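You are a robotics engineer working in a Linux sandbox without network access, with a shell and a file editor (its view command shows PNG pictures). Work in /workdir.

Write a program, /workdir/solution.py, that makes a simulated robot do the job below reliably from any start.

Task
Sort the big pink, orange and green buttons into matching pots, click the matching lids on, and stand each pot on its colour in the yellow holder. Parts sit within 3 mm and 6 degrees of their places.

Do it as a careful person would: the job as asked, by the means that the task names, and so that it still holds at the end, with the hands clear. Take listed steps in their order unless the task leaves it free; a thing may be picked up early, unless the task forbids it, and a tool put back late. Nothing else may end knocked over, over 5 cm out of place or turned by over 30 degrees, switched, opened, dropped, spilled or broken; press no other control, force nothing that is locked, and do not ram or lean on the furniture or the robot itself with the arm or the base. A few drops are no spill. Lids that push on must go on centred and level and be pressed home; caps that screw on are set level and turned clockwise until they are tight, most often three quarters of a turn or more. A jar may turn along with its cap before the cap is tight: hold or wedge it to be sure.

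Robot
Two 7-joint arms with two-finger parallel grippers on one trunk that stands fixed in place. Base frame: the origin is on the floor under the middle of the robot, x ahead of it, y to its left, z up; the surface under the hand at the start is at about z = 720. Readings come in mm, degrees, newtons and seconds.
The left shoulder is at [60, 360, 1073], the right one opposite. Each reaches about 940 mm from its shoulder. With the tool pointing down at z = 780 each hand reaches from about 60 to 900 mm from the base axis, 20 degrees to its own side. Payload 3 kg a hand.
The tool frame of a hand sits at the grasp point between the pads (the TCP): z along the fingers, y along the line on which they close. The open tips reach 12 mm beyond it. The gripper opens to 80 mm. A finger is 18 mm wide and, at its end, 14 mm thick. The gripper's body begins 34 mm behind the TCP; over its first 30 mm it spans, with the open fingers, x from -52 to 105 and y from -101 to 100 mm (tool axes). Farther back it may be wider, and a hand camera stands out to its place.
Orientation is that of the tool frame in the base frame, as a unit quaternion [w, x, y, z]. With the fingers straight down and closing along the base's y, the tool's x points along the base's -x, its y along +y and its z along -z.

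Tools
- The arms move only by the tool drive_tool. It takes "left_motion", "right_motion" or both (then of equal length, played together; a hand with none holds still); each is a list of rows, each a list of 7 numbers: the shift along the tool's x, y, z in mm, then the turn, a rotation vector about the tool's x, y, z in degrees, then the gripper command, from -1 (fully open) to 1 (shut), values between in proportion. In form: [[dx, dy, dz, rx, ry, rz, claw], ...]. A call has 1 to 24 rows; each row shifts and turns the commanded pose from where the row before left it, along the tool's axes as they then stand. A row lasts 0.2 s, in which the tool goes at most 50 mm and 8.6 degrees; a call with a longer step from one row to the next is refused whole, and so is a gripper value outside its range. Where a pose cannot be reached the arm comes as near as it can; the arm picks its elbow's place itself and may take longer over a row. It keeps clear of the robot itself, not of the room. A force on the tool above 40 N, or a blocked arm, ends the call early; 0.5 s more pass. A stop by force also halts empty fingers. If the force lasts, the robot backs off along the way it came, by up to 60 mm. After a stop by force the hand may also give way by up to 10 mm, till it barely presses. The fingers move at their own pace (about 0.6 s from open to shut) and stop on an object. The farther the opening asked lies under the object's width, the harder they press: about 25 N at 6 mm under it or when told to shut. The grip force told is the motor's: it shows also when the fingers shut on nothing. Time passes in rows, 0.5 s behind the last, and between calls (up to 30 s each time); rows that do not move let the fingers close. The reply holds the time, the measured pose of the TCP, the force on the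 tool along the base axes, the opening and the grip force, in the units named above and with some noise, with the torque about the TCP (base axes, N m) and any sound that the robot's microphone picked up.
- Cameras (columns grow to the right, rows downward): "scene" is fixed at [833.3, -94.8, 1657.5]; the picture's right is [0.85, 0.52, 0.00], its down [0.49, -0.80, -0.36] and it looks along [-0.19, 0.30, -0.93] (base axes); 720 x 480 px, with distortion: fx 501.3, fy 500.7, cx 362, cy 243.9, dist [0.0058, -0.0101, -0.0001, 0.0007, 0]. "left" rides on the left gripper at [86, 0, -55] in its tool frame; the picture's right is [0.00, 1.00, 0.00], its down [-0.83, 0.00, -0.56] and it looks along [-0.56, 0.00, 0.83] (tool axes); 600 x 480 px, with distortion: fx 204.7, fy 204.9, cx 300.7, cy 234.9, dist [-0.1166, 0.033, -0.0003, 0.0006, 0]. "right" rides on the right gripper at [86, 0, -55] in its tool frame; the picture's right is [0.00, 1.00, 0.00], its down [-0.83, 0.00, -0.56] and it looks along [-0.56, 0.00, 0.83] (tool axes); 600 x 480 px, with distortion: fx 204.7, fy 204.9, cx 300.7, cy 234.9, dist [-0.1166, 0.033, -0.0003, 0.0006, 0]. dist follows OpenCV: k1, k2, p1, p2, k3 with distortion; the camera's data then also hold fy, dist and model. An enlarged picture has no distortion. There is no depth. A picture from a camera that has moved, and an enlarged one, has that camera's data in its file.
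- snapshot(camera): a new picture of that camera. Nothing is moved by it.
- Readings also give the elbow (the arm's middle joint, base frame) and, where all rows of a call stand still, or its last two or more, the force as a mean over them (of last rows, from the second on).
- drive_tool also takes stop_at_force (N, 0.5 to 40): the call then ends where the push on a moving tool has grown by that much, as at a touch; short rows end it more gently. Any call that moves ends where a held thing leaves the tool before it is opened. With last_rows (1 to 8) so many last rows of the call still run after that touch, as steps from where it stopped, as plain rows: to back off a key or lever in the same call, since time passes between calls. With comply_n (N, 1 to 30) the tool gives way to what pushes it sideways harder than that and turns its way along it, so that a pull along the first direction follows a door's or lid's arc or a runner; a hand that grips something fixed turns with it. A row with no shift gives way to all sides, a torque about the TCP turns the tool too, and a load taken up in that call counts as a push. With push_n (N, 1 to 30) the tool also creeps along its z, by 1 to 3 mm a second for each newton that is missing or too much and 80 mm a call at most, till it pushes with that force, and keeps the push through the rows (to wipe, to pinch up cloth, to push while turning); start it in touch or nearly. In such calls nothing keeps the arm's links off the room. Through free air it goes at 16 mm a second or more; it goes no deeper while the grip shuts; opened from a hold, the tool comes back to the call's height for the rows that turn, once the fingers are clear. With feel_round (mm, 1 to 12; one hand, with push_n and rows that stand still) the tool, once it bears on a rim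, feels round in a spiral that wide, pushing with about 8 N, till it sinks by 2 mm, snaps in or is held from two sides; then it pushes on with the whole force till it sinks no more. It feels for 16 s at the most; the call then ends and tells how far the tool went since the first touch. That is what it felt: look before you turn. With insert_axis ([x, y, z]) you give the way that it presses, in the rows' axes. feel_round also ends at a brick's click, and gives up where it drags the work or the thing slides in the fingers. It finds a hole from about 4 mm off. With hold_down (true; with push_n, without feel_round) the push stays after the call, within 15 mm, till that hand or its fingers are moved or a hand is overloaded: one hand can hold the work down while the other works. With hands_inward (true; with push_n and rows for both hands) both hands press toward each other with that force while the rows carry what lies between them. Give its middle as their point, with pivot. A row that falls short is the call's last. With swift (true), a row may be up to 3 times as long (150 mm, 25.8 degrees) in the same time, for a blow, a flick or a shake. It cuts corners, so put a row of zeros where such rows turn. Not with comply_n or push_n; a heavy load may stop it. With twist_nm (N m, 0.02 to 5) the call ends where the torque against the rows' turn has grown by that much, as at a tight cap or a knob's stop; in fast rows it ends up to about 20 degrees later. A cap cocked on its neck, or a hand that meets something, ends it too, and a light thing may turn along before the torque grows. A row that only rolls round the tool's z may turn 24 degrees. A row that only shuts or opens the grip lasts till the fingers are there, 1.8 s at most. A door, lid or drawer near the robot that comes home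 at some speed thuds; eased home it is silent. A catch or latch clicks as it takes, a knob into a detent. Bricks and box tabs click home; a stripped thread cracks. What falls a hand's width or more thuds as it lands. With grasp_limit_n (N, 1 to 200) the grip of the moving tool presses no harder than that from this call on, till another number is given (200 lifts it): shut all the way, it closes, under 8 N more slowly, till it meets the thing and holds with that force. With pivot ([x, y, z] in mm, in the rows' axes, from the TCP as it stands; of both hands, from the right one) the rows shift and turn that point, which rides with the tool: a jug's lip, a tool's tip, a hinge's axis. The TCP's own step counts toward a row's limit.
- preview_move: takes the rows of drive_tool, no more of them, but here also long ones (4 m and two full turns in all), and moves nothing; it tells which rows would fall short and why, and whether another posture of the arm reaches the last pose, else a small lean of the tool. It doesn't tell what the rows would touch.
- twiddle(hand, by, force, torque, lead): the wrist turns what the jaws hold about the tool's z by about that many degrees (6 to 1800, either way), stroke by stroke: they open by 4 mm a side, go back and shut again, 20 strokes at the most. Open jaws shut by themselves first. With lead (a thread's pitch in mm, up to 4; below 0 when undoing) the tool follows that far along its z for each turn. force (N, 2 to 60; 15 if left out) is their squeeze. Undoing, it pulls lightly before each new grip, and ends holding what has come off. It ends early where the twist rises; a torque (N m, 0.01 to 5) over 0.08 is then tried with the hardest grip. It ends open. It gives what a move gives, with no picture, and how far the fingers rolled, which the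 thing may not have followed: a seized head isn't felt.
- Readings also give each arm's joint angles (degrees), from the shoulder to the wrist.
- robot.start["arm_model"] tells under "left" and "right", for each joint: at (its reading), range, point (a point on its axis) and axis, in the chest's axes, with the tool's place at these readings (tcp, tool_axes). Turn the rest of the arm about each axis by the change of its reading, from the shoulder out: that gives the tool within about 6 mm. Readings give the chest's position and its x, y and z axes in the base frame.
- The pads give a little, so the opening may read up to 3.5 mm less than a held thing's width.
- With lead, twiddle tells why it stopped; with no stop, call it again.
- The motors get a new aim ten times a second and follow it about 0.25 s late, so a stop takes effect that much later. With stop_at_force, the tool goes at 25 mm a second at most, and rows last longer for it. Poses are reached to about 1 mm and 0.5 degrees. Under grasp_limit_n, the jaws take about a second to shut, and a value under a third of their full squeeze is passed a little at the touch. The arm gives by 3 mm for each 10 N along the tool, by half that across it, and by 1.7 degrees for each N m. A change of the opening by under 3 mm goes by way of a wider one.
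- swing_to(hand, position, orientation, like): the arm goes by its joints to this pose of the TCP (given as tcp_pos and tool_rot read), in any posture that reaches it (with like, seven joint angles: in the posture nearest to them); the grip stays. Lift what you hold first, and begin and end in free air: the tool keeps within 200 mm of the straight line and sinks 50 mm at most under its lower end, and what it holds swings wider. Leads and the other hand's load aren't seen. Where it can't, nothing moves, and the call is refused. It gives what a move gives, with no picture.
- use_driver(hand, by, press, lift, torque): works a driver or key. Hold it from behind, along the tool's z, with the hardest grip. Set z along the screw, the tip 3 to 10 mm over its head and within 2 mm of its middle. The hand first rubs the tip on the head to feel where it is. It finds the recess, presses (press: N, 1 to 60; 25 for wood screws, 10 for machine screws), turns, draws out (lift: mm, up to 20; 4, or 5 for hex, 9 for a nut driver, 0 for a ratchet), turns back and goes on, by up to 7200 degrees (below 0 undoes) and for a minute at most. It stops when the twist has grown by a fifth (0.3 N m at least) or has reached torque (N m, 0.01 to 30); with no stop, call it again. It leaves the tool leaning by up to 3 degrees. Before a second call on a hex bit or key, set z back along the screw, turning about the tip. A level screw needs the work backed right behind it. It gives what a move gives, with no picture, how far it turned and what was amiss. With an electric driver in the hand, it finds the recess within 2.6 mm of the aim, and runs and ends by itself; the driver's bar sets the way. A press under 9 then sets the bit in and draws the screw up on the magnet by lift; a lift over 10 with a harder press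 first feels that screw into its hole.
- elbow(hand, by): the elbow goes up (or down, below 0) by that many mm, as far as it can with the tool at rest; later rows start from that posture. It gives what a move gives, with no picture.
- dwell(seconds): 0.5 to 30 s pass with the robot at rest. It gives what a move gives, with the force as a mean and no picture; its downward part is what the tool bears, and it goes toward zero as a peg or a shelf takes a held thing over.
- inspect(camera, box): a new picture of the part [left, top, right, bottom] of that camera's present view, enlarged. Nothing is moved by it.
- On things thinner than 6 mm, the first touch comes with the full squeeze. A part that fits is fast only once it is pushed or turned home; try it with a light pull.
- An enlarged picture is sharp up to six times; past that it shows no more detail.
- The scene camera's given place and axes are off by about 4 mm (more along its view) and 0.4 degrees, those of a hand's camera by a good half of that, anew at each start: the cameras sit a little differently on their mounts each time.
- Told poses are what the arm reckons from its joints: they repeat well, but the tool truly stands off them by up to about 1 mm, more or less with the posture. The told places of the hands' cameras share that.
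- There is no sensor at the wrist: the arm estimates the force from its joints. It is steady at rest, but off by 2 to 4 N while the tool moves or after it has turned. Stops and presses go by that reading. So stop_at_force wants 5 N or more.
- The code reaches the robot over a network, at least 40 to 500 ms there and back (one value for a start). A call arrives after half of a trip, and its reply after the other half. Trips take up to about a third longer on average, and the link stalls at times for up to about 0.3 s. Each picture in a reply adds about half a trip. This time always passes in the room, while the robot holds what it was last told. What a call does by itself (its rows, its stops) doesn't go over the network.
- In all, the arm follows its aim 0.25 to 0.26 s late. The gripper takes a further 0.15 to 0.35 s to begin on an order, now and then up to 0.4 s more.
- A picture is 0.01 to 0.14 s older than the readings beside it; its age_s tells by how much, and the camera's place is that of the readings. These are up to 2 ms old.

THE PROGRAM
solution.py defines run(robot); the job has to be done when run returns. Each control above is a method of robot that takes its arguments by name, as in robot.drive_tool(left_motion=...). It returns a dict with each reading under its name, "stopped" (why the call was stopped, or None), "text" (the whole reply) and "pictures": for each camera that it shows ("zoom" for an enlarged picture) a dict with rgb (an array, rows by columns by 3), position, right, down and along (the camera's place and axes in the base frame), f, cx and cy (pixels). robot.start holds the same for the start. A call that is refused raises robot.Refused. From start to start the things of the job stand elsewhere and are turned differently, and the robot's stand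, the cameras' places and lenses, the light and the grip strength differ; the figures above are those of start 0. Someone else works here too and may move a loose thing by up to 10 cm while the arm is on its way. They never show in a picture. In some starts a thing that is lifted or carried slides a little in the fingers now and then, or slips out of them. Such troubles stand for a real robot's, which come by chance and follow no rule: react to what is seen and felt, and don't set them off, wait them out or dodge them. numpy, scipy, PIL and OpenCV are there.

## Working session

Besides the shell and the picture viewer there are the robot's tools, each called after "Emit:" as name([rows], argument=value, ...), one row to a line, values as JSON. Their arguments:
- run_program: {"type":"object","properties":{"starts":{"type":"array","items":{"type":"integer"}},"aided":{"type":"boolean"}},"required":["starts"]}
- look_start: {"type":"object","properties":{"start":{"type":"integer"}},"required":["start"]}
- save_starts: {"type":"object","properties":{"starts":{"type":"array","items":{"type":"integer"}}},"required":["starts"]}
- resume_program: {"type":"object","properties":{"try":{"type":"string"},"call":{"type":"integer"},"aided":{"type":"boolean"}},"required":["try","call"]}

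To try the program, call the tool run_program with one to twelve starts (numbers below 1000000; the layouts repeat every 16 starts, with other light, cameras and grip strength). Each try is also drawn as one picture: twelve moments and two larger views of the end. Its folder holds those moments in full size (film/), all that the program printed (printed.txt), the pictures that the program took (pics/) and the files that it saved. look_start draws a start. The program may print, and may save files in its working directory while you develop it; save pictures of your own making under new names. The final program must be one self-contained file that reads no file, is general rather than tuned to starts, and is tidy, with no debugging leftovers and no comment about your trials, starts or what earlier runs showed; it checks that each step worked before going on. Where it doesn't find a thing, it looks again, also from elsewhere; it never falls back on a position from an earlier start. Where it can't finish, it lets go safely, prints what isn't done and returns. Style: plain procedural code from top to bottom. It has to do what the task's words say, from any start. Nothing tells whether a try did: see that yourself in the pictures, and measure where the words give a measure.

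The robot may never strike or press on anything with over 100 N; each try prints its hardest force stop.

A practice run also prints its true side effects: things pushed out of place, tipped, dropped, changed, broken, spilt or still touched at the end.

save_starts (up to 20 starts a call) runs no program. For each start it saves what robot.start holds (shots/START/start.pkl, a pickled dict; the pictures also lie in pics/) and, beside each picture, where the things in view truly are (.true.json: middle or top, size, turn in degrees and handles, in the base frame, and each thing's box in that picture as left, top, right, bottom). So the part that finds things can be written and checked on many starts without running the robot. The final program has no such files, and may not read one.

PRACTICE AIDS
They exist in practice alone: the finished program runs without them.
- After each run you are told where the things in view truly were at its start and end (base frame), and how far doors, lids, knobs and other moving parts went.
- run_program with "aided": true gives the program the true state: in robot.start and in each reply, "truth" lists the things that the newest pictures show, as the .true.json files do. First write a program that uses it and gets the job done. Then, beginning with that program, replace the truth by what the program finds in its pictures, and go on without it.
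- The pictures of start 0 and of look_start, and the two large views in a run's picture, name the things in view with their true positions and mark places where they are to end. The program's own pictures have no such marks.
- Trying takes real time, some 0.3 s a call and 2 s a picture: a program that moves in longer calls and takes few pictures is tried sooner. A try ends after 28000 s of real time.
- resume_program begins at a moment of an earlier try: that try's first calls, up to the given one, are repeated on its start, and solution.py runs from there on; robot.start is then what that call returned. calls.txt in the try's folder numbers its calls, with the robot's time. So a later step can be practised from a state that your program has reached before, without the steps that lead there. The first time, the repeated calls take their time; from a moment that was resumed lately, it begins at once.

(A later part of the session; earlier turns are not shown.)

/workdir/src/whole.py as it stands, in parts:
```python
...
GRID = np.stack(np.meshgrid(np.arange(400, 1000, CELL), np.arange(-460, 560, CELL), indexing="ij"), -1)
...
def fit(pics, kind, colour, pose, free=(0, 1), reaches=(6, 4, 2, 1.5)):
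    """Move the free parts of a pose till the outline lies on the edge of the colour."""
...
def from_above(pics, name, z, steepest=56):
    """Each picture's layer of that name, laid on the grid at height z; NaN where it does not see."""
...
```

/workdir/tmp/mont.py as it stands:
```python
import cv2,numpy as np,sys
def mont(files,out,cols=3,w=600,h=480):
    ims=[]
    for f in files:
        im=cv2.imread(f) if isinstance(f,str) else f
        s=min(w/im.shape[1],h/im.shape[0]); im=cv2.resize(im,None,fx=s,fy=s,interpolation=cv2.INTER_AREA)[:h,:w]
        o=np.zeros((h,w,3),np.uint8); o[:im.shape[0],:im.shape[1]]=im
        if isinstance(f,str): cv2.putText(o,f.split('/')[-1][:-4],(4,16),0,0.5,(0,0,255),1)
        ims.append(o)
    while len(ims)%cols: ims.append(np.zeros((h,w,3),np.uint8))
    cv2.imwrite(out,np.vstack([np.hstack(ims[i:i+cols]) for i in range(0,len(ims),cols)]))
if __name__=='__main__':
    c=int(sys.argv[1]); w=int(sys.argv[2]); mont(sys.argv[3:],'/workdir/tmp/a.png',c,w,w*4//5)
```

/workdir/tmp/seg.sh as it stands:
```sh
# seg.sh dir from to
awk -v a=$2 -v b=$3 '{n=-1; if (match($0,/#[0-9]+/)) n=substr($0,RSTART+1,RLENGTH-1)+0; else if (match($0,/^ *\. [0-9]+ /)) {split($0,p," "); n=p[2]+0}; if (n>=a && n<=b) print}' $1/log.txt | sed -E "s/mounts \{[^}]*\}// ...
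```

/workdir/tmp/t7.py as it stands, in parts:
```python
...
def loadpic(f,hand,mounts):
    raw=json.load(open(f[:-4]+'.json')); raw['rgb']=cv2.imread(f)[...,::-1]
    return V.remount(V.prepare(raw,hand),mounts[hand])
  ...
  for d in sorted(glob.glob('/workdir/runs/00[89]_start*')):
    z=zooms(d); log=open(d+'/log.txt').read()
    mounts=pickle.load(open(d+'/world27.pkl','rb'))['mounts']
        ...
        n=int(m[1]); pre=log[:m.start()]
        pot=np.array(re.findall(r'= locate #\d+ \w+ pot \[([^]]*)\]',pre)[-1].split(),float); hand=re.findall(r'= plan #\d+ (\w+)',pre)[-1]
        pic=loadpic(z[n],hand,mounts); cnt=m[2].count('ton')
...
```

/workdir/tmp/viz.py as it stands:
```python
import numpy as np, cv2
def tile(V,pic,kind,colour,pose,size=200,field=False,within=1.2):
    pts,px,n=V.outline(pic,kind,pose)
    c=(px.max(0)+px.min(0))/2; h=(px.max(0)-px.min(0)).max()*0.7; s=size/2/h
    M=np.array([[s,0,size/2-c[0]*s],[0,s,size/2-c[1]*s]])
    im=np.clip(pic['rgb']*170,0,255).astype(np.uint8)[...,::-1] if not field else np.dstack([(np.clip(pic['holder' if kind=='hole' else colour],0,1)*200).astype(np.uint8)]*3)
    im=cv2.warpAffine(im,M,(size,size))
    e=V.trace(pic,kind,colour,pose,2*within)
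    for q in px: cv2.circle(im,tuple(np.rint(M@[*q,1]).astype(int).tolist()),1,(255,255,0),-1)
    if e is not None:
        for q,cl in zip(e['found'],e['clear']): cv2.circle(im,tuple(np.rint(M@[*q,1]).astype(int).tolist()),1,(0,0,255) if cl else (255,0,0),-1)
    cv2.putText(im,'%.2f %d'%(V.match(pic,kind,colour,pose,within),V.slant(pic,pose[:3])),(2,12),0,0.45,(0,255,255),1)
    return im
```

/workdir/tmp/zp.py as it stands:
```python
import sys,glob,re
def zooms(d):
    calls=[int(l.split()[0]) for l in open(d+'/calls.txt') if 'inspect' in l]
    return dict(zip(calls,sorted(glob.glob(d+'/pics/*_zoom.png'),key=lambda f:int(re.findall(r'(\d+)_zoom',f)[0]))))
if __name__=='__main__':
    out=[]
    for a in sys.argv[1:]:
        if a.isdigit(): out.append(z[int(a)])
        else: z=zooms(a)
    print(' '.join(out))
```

```bash
cd /workdir && cat > tmp/sv.py <<'E'
import sys,re,glob,cv2,json,pickle,numpy as np
sys.path[:0]=['/workdir/tmp','/workdir/src']
import whole as V
from t7 import loadpic
def surveys(d):
    log=open(d+'/log.txt').read()
    ends=[int(n) for n in re.findall(r'(?:=|FAIL) survey #(\d+)',log)]
    calls=[int(l.split()[0]) for l in open(d+'/calls.txt') if 'snapshot' in l]
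    fs=sorted([f for f in glob.glob(d+'/pics/*t.png') if '/000_' not in f],key=lambda f:int(re.findall(r'/(\d+)_\w+.png',f)[0]))
    calls=calls[len(calls)-len(fs):]
    return {e:[f for c,f in zip(calls,fs) if c<=e][-18:] for e in ends}
def load(d,n):
    mounts=pickle.load(open(sorted(glob.glob(d+'/world*.pkl'))[0],'rb'))['mounts']
    pics=[loadpic(f,re.findall(r'_(left|right).png',f)[0],mounts) for f in surveys(d)[n]]
    for p in pics: p['usable'][285:]=0
    return pics
E
cat > tmp/t10.py <<'E'
from sv import *
from zp import zooms
from viz import tile
from mont import mont
T=[]
for s,n in ((12,341),(12,440),(13,368),(15,335),(9,422),(9,604)):
    pics=load('/workdir/runs/010_start%d'%s,n)
    layers=V.from_above(pics,'yellow',741); covered=sum(V.from_above(pics,c,741) for c in V.COLOURS)
    r=(layers>0.6).sum(0)/np.maximum((covered<0.5).sum(0),2)
    im=np.dstack([r*255,r*255,(r>0.6)*255]).clip(0,255).astype(np.uint8)
    T.append(im[100:300,150:370])
for s,n,col,p in ((12,311,'green',[807.6,20.1,720]),(15,305,'green',[791.3,57.3,719.8]),(18,384,'pink',[839.9,110.3,719.9]),(20,313,'green',[791.2,7.2,719.7]),(23,531,'pink',[842.3,140.5,720.1]),(23,74,'green',[600.4,151.1,719.9])):
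    d='/workdir/runs/010_start%d'%s; mounts=pickle.load(open(sorted(glob.glob(d+'/world*.pkl'))[0],'rb'))['mounts']
    log=open(d+'/log.txt').read(); hand=re.findall(r'= plan #\d+ (\w+)',log[:log.index('locate #%d '%n)])[-1]
    pic=loadpic(zooms(d)[n],hand,mounts); k='stood' if n!=74 else 'button'
    T.append(tile(V,pic,k,col,V.fit([pic],k,col,[*p,0,0],reaches=(7,5,3,1.5,1)),220))
mont(T,'/workdir/tmp/a.png',6,220,220)
E
cd tmp && python3 t10.py
```

```text
(no output)
```

View /workdir/tmp/a.png

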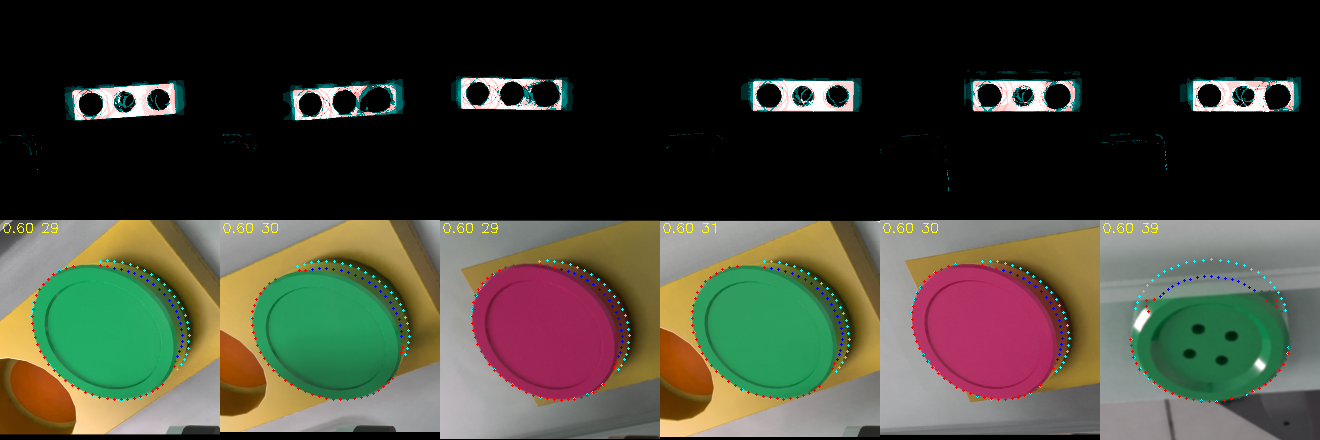

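```bash
cd /workdir && for f in runs/010_start*/log.txt; do grep -B4 -A6 'slide_free #' $f | grep -E 'S5|: 5\}|push_n|locate|transfer #.*t=' | sed -E "s/J \[[^]]*\]//; s/stopped in row.*/stop/; s|^|${f:9:7}|" | cut -c1-150; done; grep -h -A4 'slide_free #' runs/010_start15/log.txt | grep plan; grep -h 'locate.*button' runs/010_start15/log.txt | cut -c1-120;  grep -h 'check_grip.*prior' runs/010_start*/log.txt | awk -F'[][]' '{split($2,a," "); split($3,t," "); if (a[3]>1.8||a[3]<-1.8||a[1]^2+a[2]^2>9||t[2]>2) print}'
```

```text
start12   . 67 109.7 left 8 {'stop_at_force': 5} [704.0, 85.5, 743.7] F [-0.6, -0.4, 1.0] w 0.0 21.6  stop
start12   . 68 113.8 left 17 {'push_n': 4} [681.6, 90.9, 743.7] F [-0.2, -0.4, 3.3] w 0.0 21.3 
start12 transfer #69 t=115.3 orange button [682.5  91.7 723.8   0.    0. ] -> orange pot [ 675.5 -197.   720.2    0.     0. ]
start15   . 65 109.6 left 8 {'stop_at_force': 5} [717.8, 126.9, 743.9] F [-0.3, -0.1, 0.6] w 0.0 22.6  stop
start15   . 66 113.8 left 17 {'push_n': 4} [679.1, 137.0, 743.6] F [0.9, -2.1, 2.9] w 0.0 22.3 
start15 transfer #67 t=115.3 orange button [680.8 137.  723.8   0.    0. ] -> orange pot [774.6 -80.  720.2   0.    0. ]
   = plan #67 right direct=True merit 17.3 room [17.6 21.3] take [680.8 137.  738.8  56.7   8. ] put [774.6 -80.  767.7  39.4   8. ]
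   = locate #32 pink button [700.9  36.5 719.7   0.    0. ] 0.97 err [-1.1  0.5 -0.5] tilt 0
   = locate #46 green button [555.   24.4 719.7   0.    0. ] 0.90 err [-1.  -0.6 -0.6] tilt 0
   = locate #62 orange button [719.5 126.7 723.8   0.    0. ] 0.83 err [-0.5 -0.3 -0.5] tilt 0
   = locate #71 orange button [680.  138.  723.8   0.    0. ] 1.00 err [-1.   1.  -0.5] tilt 0
   = locate #89 green button [595.7 201.6 723.7   0.    0. ] 0.97 err [-0.3 -0.4 -0.6] tilt 0
   = locate #105 pink button [572.5 380.  719.9   0.    0. ] 0.95 err [-0.5  0.  -0.4] tilt 0
   = locate #120 orange button [716.7 274.3 723.8   0.    0. ] 1.00 err [-0.3  0.3 -0.4] tilt 0
   = locate #135 orange button [829.5 289.3 719.9   0.    0. ] 0.95 err [-0.5  0.3 -0.3] tilt 0
   = locate #150 pink button [648.3 410.7 720.    0.    0. ] 0.98 err [-0.7 -0.3 -0.3] tilt 0
   = locate #165 green button [767.8 406.  720.2   0.    0. ] 0.97 err [-0.2  0.  -0.1] tilt 0
   check_grip #97 prior err [-1.2 -0.7 -1.5] tilt 4
   check_grip #331 prior err [ 1.1 -0.2  2.5] tilt 0
   check_grip #255 prior err [-3.2  0.5  0.2] tilt 0
```

```bash
cd /workdir && W=220 sh tmp/seg.sh runs/010_start15 117 128 | sed -E 's/J \[[^]]*\]//' | tail -n +3; python3 - <<'E'
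import pickle,glob,re,numpy as np,sys
sys.path[:0]=['src']
import whole as V
for f in sorted(glob.glob('runs/010_start15/world*.pkl'),key=lambda f:int(re.findall(r'world(\d+)',f)[0]))[::3]:
    w=pickle.load(open(f,'rb')); print(f[-12:],V.GRID[w['tray']<0].mean(0))
E
python3 tmp/mont.py 3 440 $(python3 tmp/zp.py runs/010_start15 120) runs/010_start15/map1.png runs/010_start15/map2.png
```

```text
 = transfer #117 
 transfer #117 t=206.1 orange button [716.9 273.9 723.8   0.    0. ] -> orange pot [774.  -79.4 720.2   0.    0. ]
   = plan #117 left direct=True merit 10.1 room [ 7.4 25.7] take [716.9 273.9 740.2   4.5 -22. ] put [ 774.   -79.4  769.1 -193.6  -22. ]
   . 118 212.4 left 24  [715.0, 321.7, 788.3] F [-1.7, -2.5, -0.8] w 36.7 0.1 
   . 119 213.8 left 3  [724.7, 346.6, 787.4] F [-1.9, -4.0, 0.5] w 36.7 0.0 
   = locate #120 orange button [716.7 274.3 723.8   0.    0. ] 1.00 err [-0.3  0.3 -0.4] tilt 0
   . 121 216.1 left 5  [716.8, 274.7, 782.6] F [-1.6, -2.2, -0.5] w 36.7 0.0 
   . 122 219.7 left 14 S7 [716.8, 275.1, 739.3] F [-0.9, 0.6, 0.8] w 36.7 0.0 
   . 123 221.1 left 1  [716.8, 275.1, 739.2] F [-1.0, 0.6, 0.8] w 26.6 28.9 
   = pick #123 
   . 124 222.9 left 5  [716.8, 275.2, 787.6] F [-0.3, 0.3, -0.1] w 26.6 29.3 
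   . 125 228.5 left 24  [739.0, -84.3, 786.5] F [1.0, 2.4, -2.0] w 26.6 29.3 
   . 126 230.4 left 5  [750.1, -142.7, 786.3] F [2.7, 1.7, -2.3] w 26.6 29.1 
   = carry #126 
   check_grip #127 prior err [ 0.3  0.3 -0.3] tilt 1
   = check_grip #127 foot [-6.8  0.  13.8] pose [ 749.  -142.4  770.9    0.3   -0.1] 0.90 err [-1.   0.6 -0.3] tilt 1
   = locate #127 orange pot [774.7 -80.  720.2   0.    0. ] 0.97 err [-0.3  0.   0.7] tilt 0
   . 128 232.7 left 5  [776.1, -79.4, 791.0] F [3.1, 1.0, -1.1] w 26.6 29.3 
   put_in_pot #128 [ 775.8  -80.2  768.1 -193.6  -22. ]
/world29.pkl [656. 206.]
/world67.pkl [656. 206.]
world117.pkl [656. 206.]
world163.pkl [656. 206.]
world240.pkl [656. 206.]
world382.pkl [656. 204.]
```

View /workdir/tmp/a.png

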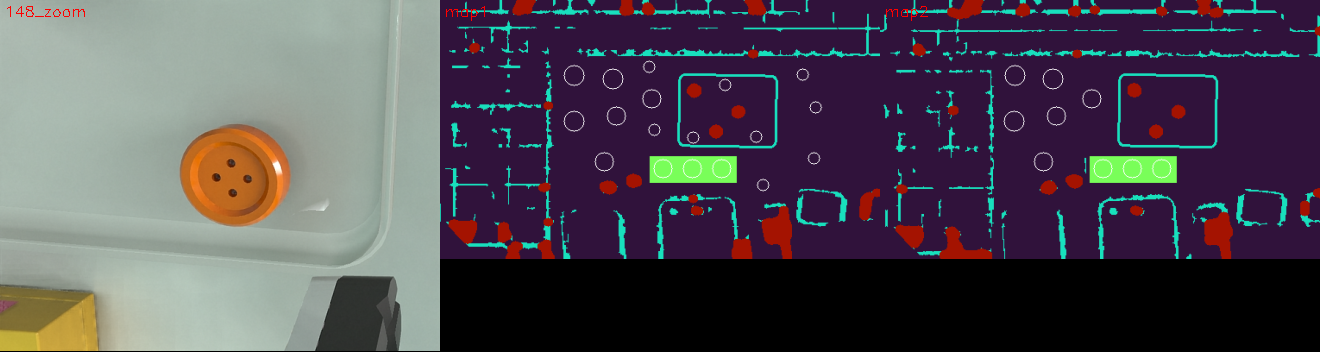

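```bash
cd /workdir && cat build.sh && wc -l src/*.py && cat src/a_vision.py
```

```text
cd /workdir; cat src/a_vision.py src/b_motion.py src/c_task.py > src/whole.py
if [ "$1" = final ]; then cp src/whole.py solution.py; else cat src/whole.py src/z_debug.py $1 > solution.py; fi
python3 -c "import solution"
   371 src/a_vision.py
   293 src/b_motion.py
   406 src/c_task.py
  1070 src/whole.py
    77 src/z_debug.py
  2217 total
"""Sort the coloured buttons into their pots, click the lids on and stand the pots in the holder."""
import itertools

import cv2
import numpy as np
from scipy import ndimage
from scipy.optimize import least_squares
from scipy.spatial.transform import Rotation

TABLE = 720.0
HANDS = ("left", "right")
SIDE = {"left": 1, "right": -1}
COLOURS = ("pink", "orange", "green")
HUES = {"pink": (333, 22), "orange": (24, 12), "green": (145, 35), "yellow": (48, 10)}
# How much red, green and blue count where the edge of each colour is sought.
CONTRAST = {"pink": (0.15, 1, 0.3), "orange": (0.15, 0.5, 1), "green": (1, 0.3, 0.3), "holder": (1, 1, 0.3)}

# A "pot" is open, a "closed" one has its lid on and a "stood" one is in a "hole" of the holder.
RADIUS = {"button": 14.0, "lid": 25.2, "pot": 22.0, "closed": 25.2, "stood": 25.2, "hole": 23.0}
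HEIGHT = {"button": 7.5, "lid": 10.0, "pot": 31.0, "closed": 34.0, "stood": 39.0, "hole": 21.0}
HOLDER_SIZE = (202.0, 62.0)
HOLE_PITCH = 68.0
TRAY_SIZE = (227.0, 167.0)
TRAY_FLOOR, POT_FLOOR, HOLE_FLOOR = 4.0, 4.0, 5.0
EYELET_PITCH = 6.0
LOW, TALL = 15.0, 44.0

# The circles that bound a thing's colour: radius, height, the part that does so (1 facing the
# camera, -1 facing away, 0 all round) and the side that the colour is on (1 inside, -1 outside).
RINGS = {
    "button": [(13.8, 0.3, 1, 1), (13.8, 7.0, -1, 1)],
    "lid": [(25.2, 0.0, 1, 1), (25.0, 9.5, -1, 1)],
    "pot": [(22.0, 2.0, 1, 1), (22.0, 19.6, 1, -1)],
    "closed": [(22.0, 2.0, 1, 1), (25.0, 33.5, -1, 1)],
    "stood": [(25.2, 29.0, 1, 1), (25.0, 38.5, -1, 1)],
    "hole": [(22.9, 20.8, 0, -1)],
}

# The part of the table's plane that is mapped, in square cells.
CELL = 2.0
CORNER = np.array([400.0, -460.0])
GRID = np.stack(np.meshgrid(np.arange(400, 1000, CELL), np.arange(-460, 560, CELL), indexing="ij"), -1)


def unit(v):
    return v / (np.linalg.norm(v, axis=-1, keepdims=True) + 1e-9)


def gap(a, b):
    """Distance seen from above."""
    return np.linalg.norm(np.asarray(a)[..., :2] - np.asarray(b)[..., :2], axis=-1)


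# ---------------------------------------------------------------- pictures

def prepare(raw, hand):
    """A picture with its camera's data and, for each colour, how strongly each pixel shows it."""
    rgb = cv2.GaussianBlur(raw["rgb"].astype(np.float32), (0, 0), 0.7)
    some = rgb[::4, ::4].reshape(-1, 3) + 1
    pale = some[some.min(1) > 0.65 * some.max(1)]
    white = np.median(pale[pale.sum(1) >= np.median(pale.sum(1))], axis=0) if len(pale) else np.full(3, 170.0)
    rgb = (rgb / white).astype(np.float32)
    hue, saturation, value = cv2.split(cv2.cvtColor(rgb, cv2.COLOR_RGB2HSV))
    chroma = saturation * value
    vivid = np.clip((chroma / (value + 0.12) - 0.14) / 0.4, 0, 1)
    pic = {"hand": hand, "rgb": rgb, "eye": np.array(raw["position"], float),
           "axes": np.array([raw["right"], raw["down"], raw["along"]], float),
           "focal": np.array([raw["f"], raw.get("fy", raw["f"])]), "centre": np.array([raw["cx"], raw["cy"]]),
           "dist": np.array(raw.get("dist", np.zeros(5)), float), "usable": np.ones_like(hue)}
    for colour, (middle, width) in HUES.items():
        off = np.abs((hue - middle + 180) % 360 - 180)
        pic[colour] = vivid * np.clip((width - off) / 6 + 0.5, 0, 1)
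    pic["holder"] = chroma * np.clip((hue - 30) / 14, 0, 1) * np.clip((75 - hue) / 15, 0, 1) * 2
    return pic


def remount(pic, mount):
    """The picture with its camera shifted and turned, in its own axes, by mount."""
    turn = Rotation.from_rotvec(mount[3:], degrees=True).as_matrix()
    return {**pic, "eye": pic["eye"] + mount[:3] @ pic["axes"], "axes": turn.T @ pic["axes"]}


def project(pic, points):
    local = (points - pic["eye"]) @ pic["axes"].T
    x, y = np.moveaxis(np.clip(local[..., :2] / np.maximum(local[..., 2:], 1), -9, 9), -1, 0)
    k1, k2, p1, p2, k3 = pic["dist"]
    r = x * x + y * y
    bent = [x * k + 2 * p1 * x * y + p2 * (r + 2 * x * x), y * k + p1 * (r + 2 * y * y) + 2 * p2 * x * y]
    return np.stack(bent, -1) * pic["focal"] + pic["centre"]


def back_project(pic, pixels, z):
    """The points at height z that these pixels show."""
    flat = (np.asarray(pixels, float).reshape(-1, 1, 2) - pic["centre"]) / pic["focal"]
    flat = cv2.undistortPointsIter(flat, np.eye(3), pic["dist"], None, None, (cv2.TERM_CRITERIA_COUNT, 20, 0))
    rays = flat[:, 0] @ pic["axes"][:2] + pic["axes"][2]
    return pic["eye"] + rays * ((z - pic["eye"][2]) / np.minimum(rays[:, 2], -1e-3))[:, None]


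def sample(image, pixels):
    where = np.clip(pixels, -9, 9999).astype(np.float32).reshape(-1, pixels.shape[-2], 2)
    return cv2.remap(image, where, None, cv2.INTER_LINEAR).reshape(pixels.shape[:-1] + image.shape[2:])


def slant(pic, points):
    """How far from straight down the camera sees these points, in degrees."""
    return np.degrees(np.arctan2(gap(points, pic["eye"]), pic["eye"][2] - points[..., 2]))


# ---------------------------------------------------------------- round things

def placed(local, pose):
    """A pose is the middle of a thing's foot and its tilt about x and y."""
    return local @ Rotation.from_rotvec([pose[3], pose[4], 0], degrees=True).as_matrix().T + pose[:3]


def outline(pic, kind, pose):
    """The points of a thing that bound its colour in a picture, their pixels and the way out of the colour."""
    angles = np.linspace(0, 2 * np.pi, 60, endpoint=False)
    out = np.stack([np.cos(angles), np.sin(angles), 0 * angles], 1)
    points, tangents = [], []
    for radius, height, part, inside in RINGS[kind]:
        ring = out * radius + [0, 0, height]
        facing = ((placed(out, pose) - pose[:3]) * unit(pic["eye"] - placed(ring, pose))).sum(1)
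        keep = part * facing >= (0.18 if part == 1 and kind in ("pot", "closed") else 0)
        points.append(ring[keep])
        tangents.append(np.cross([0, 0, inside], out[keep]))
    points, tangents = np.vstack(points), np.vstack(tangents)
    pixels = project(pic, placed(points, pose))
    along = unit(project(pic, placed(points + 0.1 * tangents, pose)) - pixels)
    return points, pixels, np.stack([-along[:, 1], along[:, 0]], 1)


def trace(pic, kind, colour, pose, reach):
    """Where the colour ends within reach (mm) of each point of the outline; None if it is out of view."""
    points, pixels, normals = outline(pic, kind, pose)
    if len(points) < 30:
        return None
    shown = sample(pic["usable"], pixels) > 0.99
    if shown.mean() < 0.8:
        return None
    points, pixels, normals = points[shown], pixels[shown], normals[shown]
    scale = pic["focal"][0] / max((pose[:3] - pic["eye"]) @ pic["axes"][2], 20)
    steps = np.arange(-np.ceil(reach * scale) - 3, np.ceil(reach * scale) + 3.1, 0.25)
    lines = pixels[:, None] + steps[:, None] * normals[:, None]
    layer = "holder" if kind == "hole" else colour
    tint = sample(pic[layer], lines)
    fall = -ndimage.gaussian_filter1d(tint, 10, order=1, mode="nearest") * 25
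    light = sample(pic["rgb"], lines) ** 2.2 * CONTRAST[layer]
    change = np.linalg.norm(ndimage.gaussian_filter1d(light, 2, axis=1, order=1, mode="nearest"), axis=2)
    offset = steps[(change * np.clip(1.4 * fall / (fall.max(1, keepdims=True) + 1e-3), 0, 1)).argmax(1)]
    return {"points": points, "normals": normals / scale, "found": pixels + offset[:, None] * normals,
            "clear": (fall.max(1) > 0.12) & (np.abs(offset) < steps[-1])}


def misfit(pic, edge, pose):
    return ((project(pic, placed(edge["points"], pose)) - edge["found"]) * edge["normals"]).sum(1)


def match(pic, kind, colour, pose, within=1.2):
    """The share of the outline that the picture bears out; NaN if it is out of view."""
    edge = trace(pic, kind, colour, pose, 2 * within)
    return np.nan if edge is None else np.mean(edge["clear"] & (np.abs(misfit(pic, edge, pose)) < within))


def fit(pics, kind, colour, pose, free=(0, 1), reaches=(6, 4, 2, 1.5)):
    """Move the free parts of a pose till the outline lies on the edge of the colour."""
    pose, free = np.array(pose, float), list(free)
    for reach in reaches:
        slopes, errors = [np.eye(len(free)) * 0.1], [np.zeros(len(free))]
        for pic in pics:
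            edge = trace(pic, kind, colour, pose, reach)
            if edge is not None:
                error = misfit(pic, edge, pose)
                slope = [(misfit(pic, edge, pose + 0.1 * np.eye(5)[i]) - error) / 0.1 for i in free]
                slopes.append(np.transpose(slope)[edge["clear"]])
                errors.append(error[edge["clear"]])
        slopes, errors, step = np.vstack(slopes), np.concatenate(errors), np.zeros(len(free))
        for spread in reach * np.array([2, 0.5, 0.3, 0.3]):
            weight = 1 / np.hypot(1, (errors + slopes @ step) / spread)
            step = np.linalg.lstsq(slopes * weight[:, None], -errors * weight, rcond=None)[0]
        pose[free] += step
    return pose


def candidates(pics, kind, colour):
    """Places for which the edges of the colour vote as the middle of such a thing."""
    votes = np.zeros(GRID.shape[:2], np.float32)
    for pic in pics:
        mask = (pic[colour] * pic["usable"] > 0.4).astype(np.uint8)
        loops = [c[:, 0].astype(float) for c in cv2.findContours(mask, cv2.RETR_EXTERNAL, cv2.CHAIN_APPROX_NONE)[0]]
        loops = [ndimage.gaussian_filter1d(c, 2, axis=0, mode="wrap") for c in loops if len(c) > 30]
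        if not loops:
            continue
        for radius, height, part, inside in RINGS[kind]:
            here = back_project(pic, np.vstack(loops), TABLE + 1 + height)
            ahead = back_project(pic, np.vstack([np.roll(c, -1, 0) for c in loops]), TABLE + 1 + height) - here
            out = unit(np.cross(ahead, [0, 0, inside]))
            cells = np.rint(((here - radius * out)[:, :2] - CORNER) / CELL).astype(int)
            keep = (part * ((pic["eye"] - here) * out).sum(1) >= 0) & (slant(pic, here) < 55)
            keep &= ((cells >= 0) & (cells < votes.shape)).all(1)
            np.add.at(votes, tuple(cells[keep].T), np.linalg.norm(ahead[keep], axis=1) / (2 * np.pi * radius))
    votes = ndimage.gaussian_filter(votes, 1.5) * 14
    peaks = (votes == ndimage.maximum_filter(votes, 11)) & (votes > 0.15 * np.sqrt(len(pics)))
    return [np.array([x, y, TABLE, 0, 0]) for x, y in GRID[peaks]]


def views_of(pics, pose):
    return [pic for pic in pics if slant(pic, pose[:3]) < 56]


def examine(pics, kind, colour, pose, within):
    """Fit a thing to all pictures that show its place, and score how well they bear it out."""
    views = views_of(pics, pose)
    pose = fit(views, kind, colour, pose, free=(0, 1, 2))
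    shares = np.array([match(pic, kind, colour, pose, within) for pic in views])
    shares = np.sort(shares[~np.isnan(shares)])
    score = shares[len(shares) // 3:].mean() if len(shares) >= 2 else 0
    return {"kind": kind, "colour": colour, "pose": pose, "score": score}


def find_things(pics, within=1.2, least=0.65):
    """The buttons, lids and pots in these pictures; the best match wins a place."""
    found = [examine(pics, kind, colour, pose, within)
             for kind in ("button", "lid", "pot", "closed") for colour in COLOURS
             for pose in candidates(pics, kind, colour)]
    things = []
    for thing in sorted(found, key=lambda t: -t["score"]):
        if thing["score"] > least and all(gap(thing["pose"], t["pose"]) > 20 for t in things):
            things.append(thing)
    return things


def from_above(pics, name, z, steepest=56):
    """Each picture's layer of that name, laid on the grid at height z; NaN where it does not see."""
    plane = np.dstack([GRID, np.full(GRID.shape[:2], z)])
    layers = []
    for pic in pics:
        pixels = project(pic, plane)
        shown = (sample(pic["usable"], pixels) > 0.99) & (slant(pic, plane) < steepest)
        layers.append(np.where(shown, sample(pic[name], pixels), np.nan))
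    return np.array(layers)


def find_holes(pics, within=1.2):
    """The holder's three holes, each with the colour of its floor; empty if they are not seen."""
    layers = from_above(pics, "yellow", TABLE + HEIGHT["hole"])
    covered = sum(from_above(pics, colour, TABLE + HEIGHT["hole"]) for colour in COLOURS)
    mask = (layers > 0.6).sum(0) > 0.6 * np.maximum((covered < 0.5).sum(0), 2)
    for loop in cv2.findContours(mask.astype(np.uint8), cv2.RETR_EXTERNAL, cv2.CHAIN_APPROX_NONE)[0]:
        middle, size, angle = cv2.minAreaRect((loop[:, 0, ::-1] * CELL + CORNER).astype(np.float32))
        if np.abs(np.sort(size)[::-1] - HOLDER_SIZE).max() > 20:
            continue
        angle = np.radians(angle + 90 * (size[0] < size[1]))
        step = HOLE_PITCH * np.array([np.cos(angle), np.sin(angle), 0, 0, 0])
        poses = [np.array([*middle, TABLE, 0, 0]) + i * step for i in (-1, 0, 1)]
        poses = [fit(views_of(pics, pose), "hole", None, pose, reaches=(10, 8)) for pose in poses]
        holes = [examine(pics, "hole", None, pose, within) for pose in poses]
        tints = [{c: sum(sample(pic[c], project(pic, hole["pose"][None, :3] + [0, 0, 8]))[0]
                         for pic in views_of(pics, hole["pose"])) for c in COLOURS} for hole in holes]
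        order = max(itertools.permutations(COLOURS), key=lambda cs: sum(t[c] for t, c in zip(tints, cs)))
        return [{**hole, "colour": colour} for hole, colour in zip(holes, order)]
    return []


def calibrate(pics, things):
    """How each hand's camera sits on its mount: so that all its views of each thing agree."""
    sightings = []
    for pic in pics:
        rows = []
        for i, thing in enumerate(things):
            if slant(pic, thing["pose"][:3]) < 56:
                pose = fit([pic], thing["kind"], thing["colour"], thing["pose"])
                if match(pic, thing["kind"], thing["colour"], pose) > 0.8:
                    rise = np.mean([ring[1] for ring in RINGS[thing["kind"]]])
                    rows.append([i, rise, *project(pic, pose[:3] + [0, 0, rise])])
        if rows:
            sightings.append((pic, np.array(rows)))
    on_table = np.array([thing["kind"] != "button" for thing in things])

    def errors(values):
        mounts, places = values[:12].reshape(2, 6), values[12:].reshape(-1, 3)
        out = [(mounts / [2, 2, 2, 0.3, 0.3, 0.3]).ravel(), (places[:, 2] - TABLE) * np.where(on_table, 1, 0.05)]
        for pic, rows in sightings:
            points = places[rows[:, 0].astype(int)] + rows[:, 1:2] * [0, 0, 1]
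            out.append((project(remount(pic, mounts[HANDS.index(pic["hand"])]), points) - rows[:, 2:]).ravel() / 0.5)
        return np.concatenate(out)

    start = np.concatenate([np.zeros(12)] + [thing["pose"][:3] for thing in things])
    return dict(zip(HANDS, least_squares(errors, start, loss="soft_l1").x[:12].reshape(2, 6)))


def stack_count(pic, pot):
    """How many buttons lie in a pot, from how far the top one's four eyelets are; 0 if none lies flat."""
    level = pot["pose"][:3] + [0, 0, POT_FLOOR + 2 * HEIGHT["button"] - 1]
    grid = np.stack(np.meshgrid(*[np.arange(-20, 20, 0.2)] * 2, [0], indexing="ij"), -1)[:, :, 0]
    light = np.log(sample(pic["rgb"], project(pic, grid + level)).max(2) + 0.05)
    bars = [bar.astype(np.uint8) for bar in (np.ones((1, 21)), np.ones((21, 1)), np.eye(15), np.eye(15)[::-1])]
    spots = cv2.GaussianBlur(np.min([cv2.morphologyEx(light, cv2.MORPH_BLACKHAT, bar) for bar in bars], axis=0), (0, 0), 3)
    peaks = (spots == ndimage.maximum_filter(spots, 15)) & (spots > 0.15)
    eyelets = []
    for i in np.argsort(-spots[peaks])[:10]:
        weights = np.maximum(spots - spots[peaks][i] / 2, 0) * (gap(grid, grid[peaks][i]) < 2)
        eyelets.append(np.average(grid.reshape(-1, 3), axis=0, weights=weights.ravel()))
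    for four in itertools.combinations(eyelets, 4):
        sides = np.sort([gap(a, b) for a, b in itertools.combinations(four, 2)]) / np.sqrt([1, 1, 1, 1, 2, 2])
        if sides.std() < 0.2 and abs(sides.mean() - EYELET_PITCH) < 0.8:
            return max(1, round(2 + (pic["eye"][2] - level[2]) * (1 - EYELET_PITCH / sides.mean()) / HEIGHT["button"]))
    return 0


def disc(radius):
    size = 2 * int(radius / CELL) + 1
    return cv2.getStructuringElement(cv2.MORPH_ELLIPSE, (size, size))


def lookup(layer, points, order=1):
    """A map's values under these points."""
    cells = np.moveaxis((np.asarray(points)[..., :2] - CORNER) / CELL, -1, 0)
    return ndimage.map_coordinates(layer, cells, order=order, mode="nearest")


def outside_box(points, middle, angle, size, rounding):
    """How far points lie outside a rectangle with rounded corners; below 0 inside it."""
    axes = np.array([[np.cos(angle), -np.sin(angle)], [np.sin(angle), np.cos(angle)]])
    over = np.abs((points - middle[:2]) @ axes) - np.array(size) / 2 + rounding
    return np.linalg.norm(np.maximum(over, 0), axis=-1) + np.minimum(over.max(-1), 0) - rounding


def find_tray(marks):
    """How far each cell lies outside the rim of the clear tray."""
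    patch = GRID[:151, :151] - GRID[75, 75]
    padded = np.pad(marks, 75).astype(np.float32)
    best = []
    for angle in np.radians(np.arange(0, 180, 1.0)):
        rim = np.exp(-(outside_box(patch, np.zeros(2), angle, TRAY_SIZE, 15) / 2.5) ** 2).astype(np.float32)
        scores = cv2.matchTemplate(padded, rim / rim.sum(), cv2.TM_CCORR)
        best.append((scores.max(), angle, *GRID.reshape(-1, 2)[scores.argmax()]))
    score, angle, *middle = max(best)
    return outside_box(GRID, np.array(middle), angle, TRAY_SIZE, 15) + (0 if score > 0.5 else np.inf)


def map_clutter(pics, things):
    """How high the other things stand: rims and edges count as low, anything solid as tall."""
    marked = []
    for pic in pics:
        grey = cv2.GaussianBlur(np.log(pic["rgb"].min(2) * 0.3 + pic["rgb"].mean(2) * 0.7 + 0.1), (0, 0), 0.8)
        edges = np.hypot(*np.gradient(grey - cv2.GaussianBlur(grey, (0, 0), 2.5)))
        faint = np.maximum(max(0.0055, 3.5 * np.quantile(edges, 0.25)), 0.3 * cv2.dilate(edges, np.ones((11, 11))))
        marked.append({**pic, "marks": np.maximum(edges / faint, 2 * (pic["rgb"].min(2) < 0.3)).astype(np.float32)})
    layers = from_above(marked, "marks", TABLE + LOW - 2, 60)
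    marks = (layers > 1).sum(0) / np.maximum((layers >= 0).sum(0), 1)
    taken = cv2.morphologyEx((marks > 0.55).astype(np.uint8), cv2.MORPH_CLOSE, disc(4))
    for thing in things:
        taken[gap(GRID, thing["pose"]) < RADIUS[thing["kind"]] + 8] = 0
    holder = outside_holder(things, GRID)
    taken[holder < 8] = 0
    tray = find_tray(marks)
    taken[np.abs(tray) < 11] = 0
    labels, sizes = cv2.connectedComponentsWithStats(taken)[1:3]
    taken[sizes[labels, cv2.CC_STAT_AREA] < 12] = 0
    solid = cv2.dilate(cv2.erode(cv2.morphologyEx(taken, cv2.MORPH_CLOSE, disc(8)), disc(8)), disc(10))
    heights = np.where(solid, TALL, LOW * ((taken > 0) | (np.abs(tray + 1) < 3)))
    return np.where(holder < 0, HEIGHT["hole"], heights), tray


def outside_holder(things, points):
    holes = [thing["pose"][:2] for thing in things if thing["kind"] == "hole"]
    along = holes[2] - holes[0]
    return outside_box(points, holes[1], np.arctan2(along[1], along[0]), HOLDER_SIZE, 1)
```

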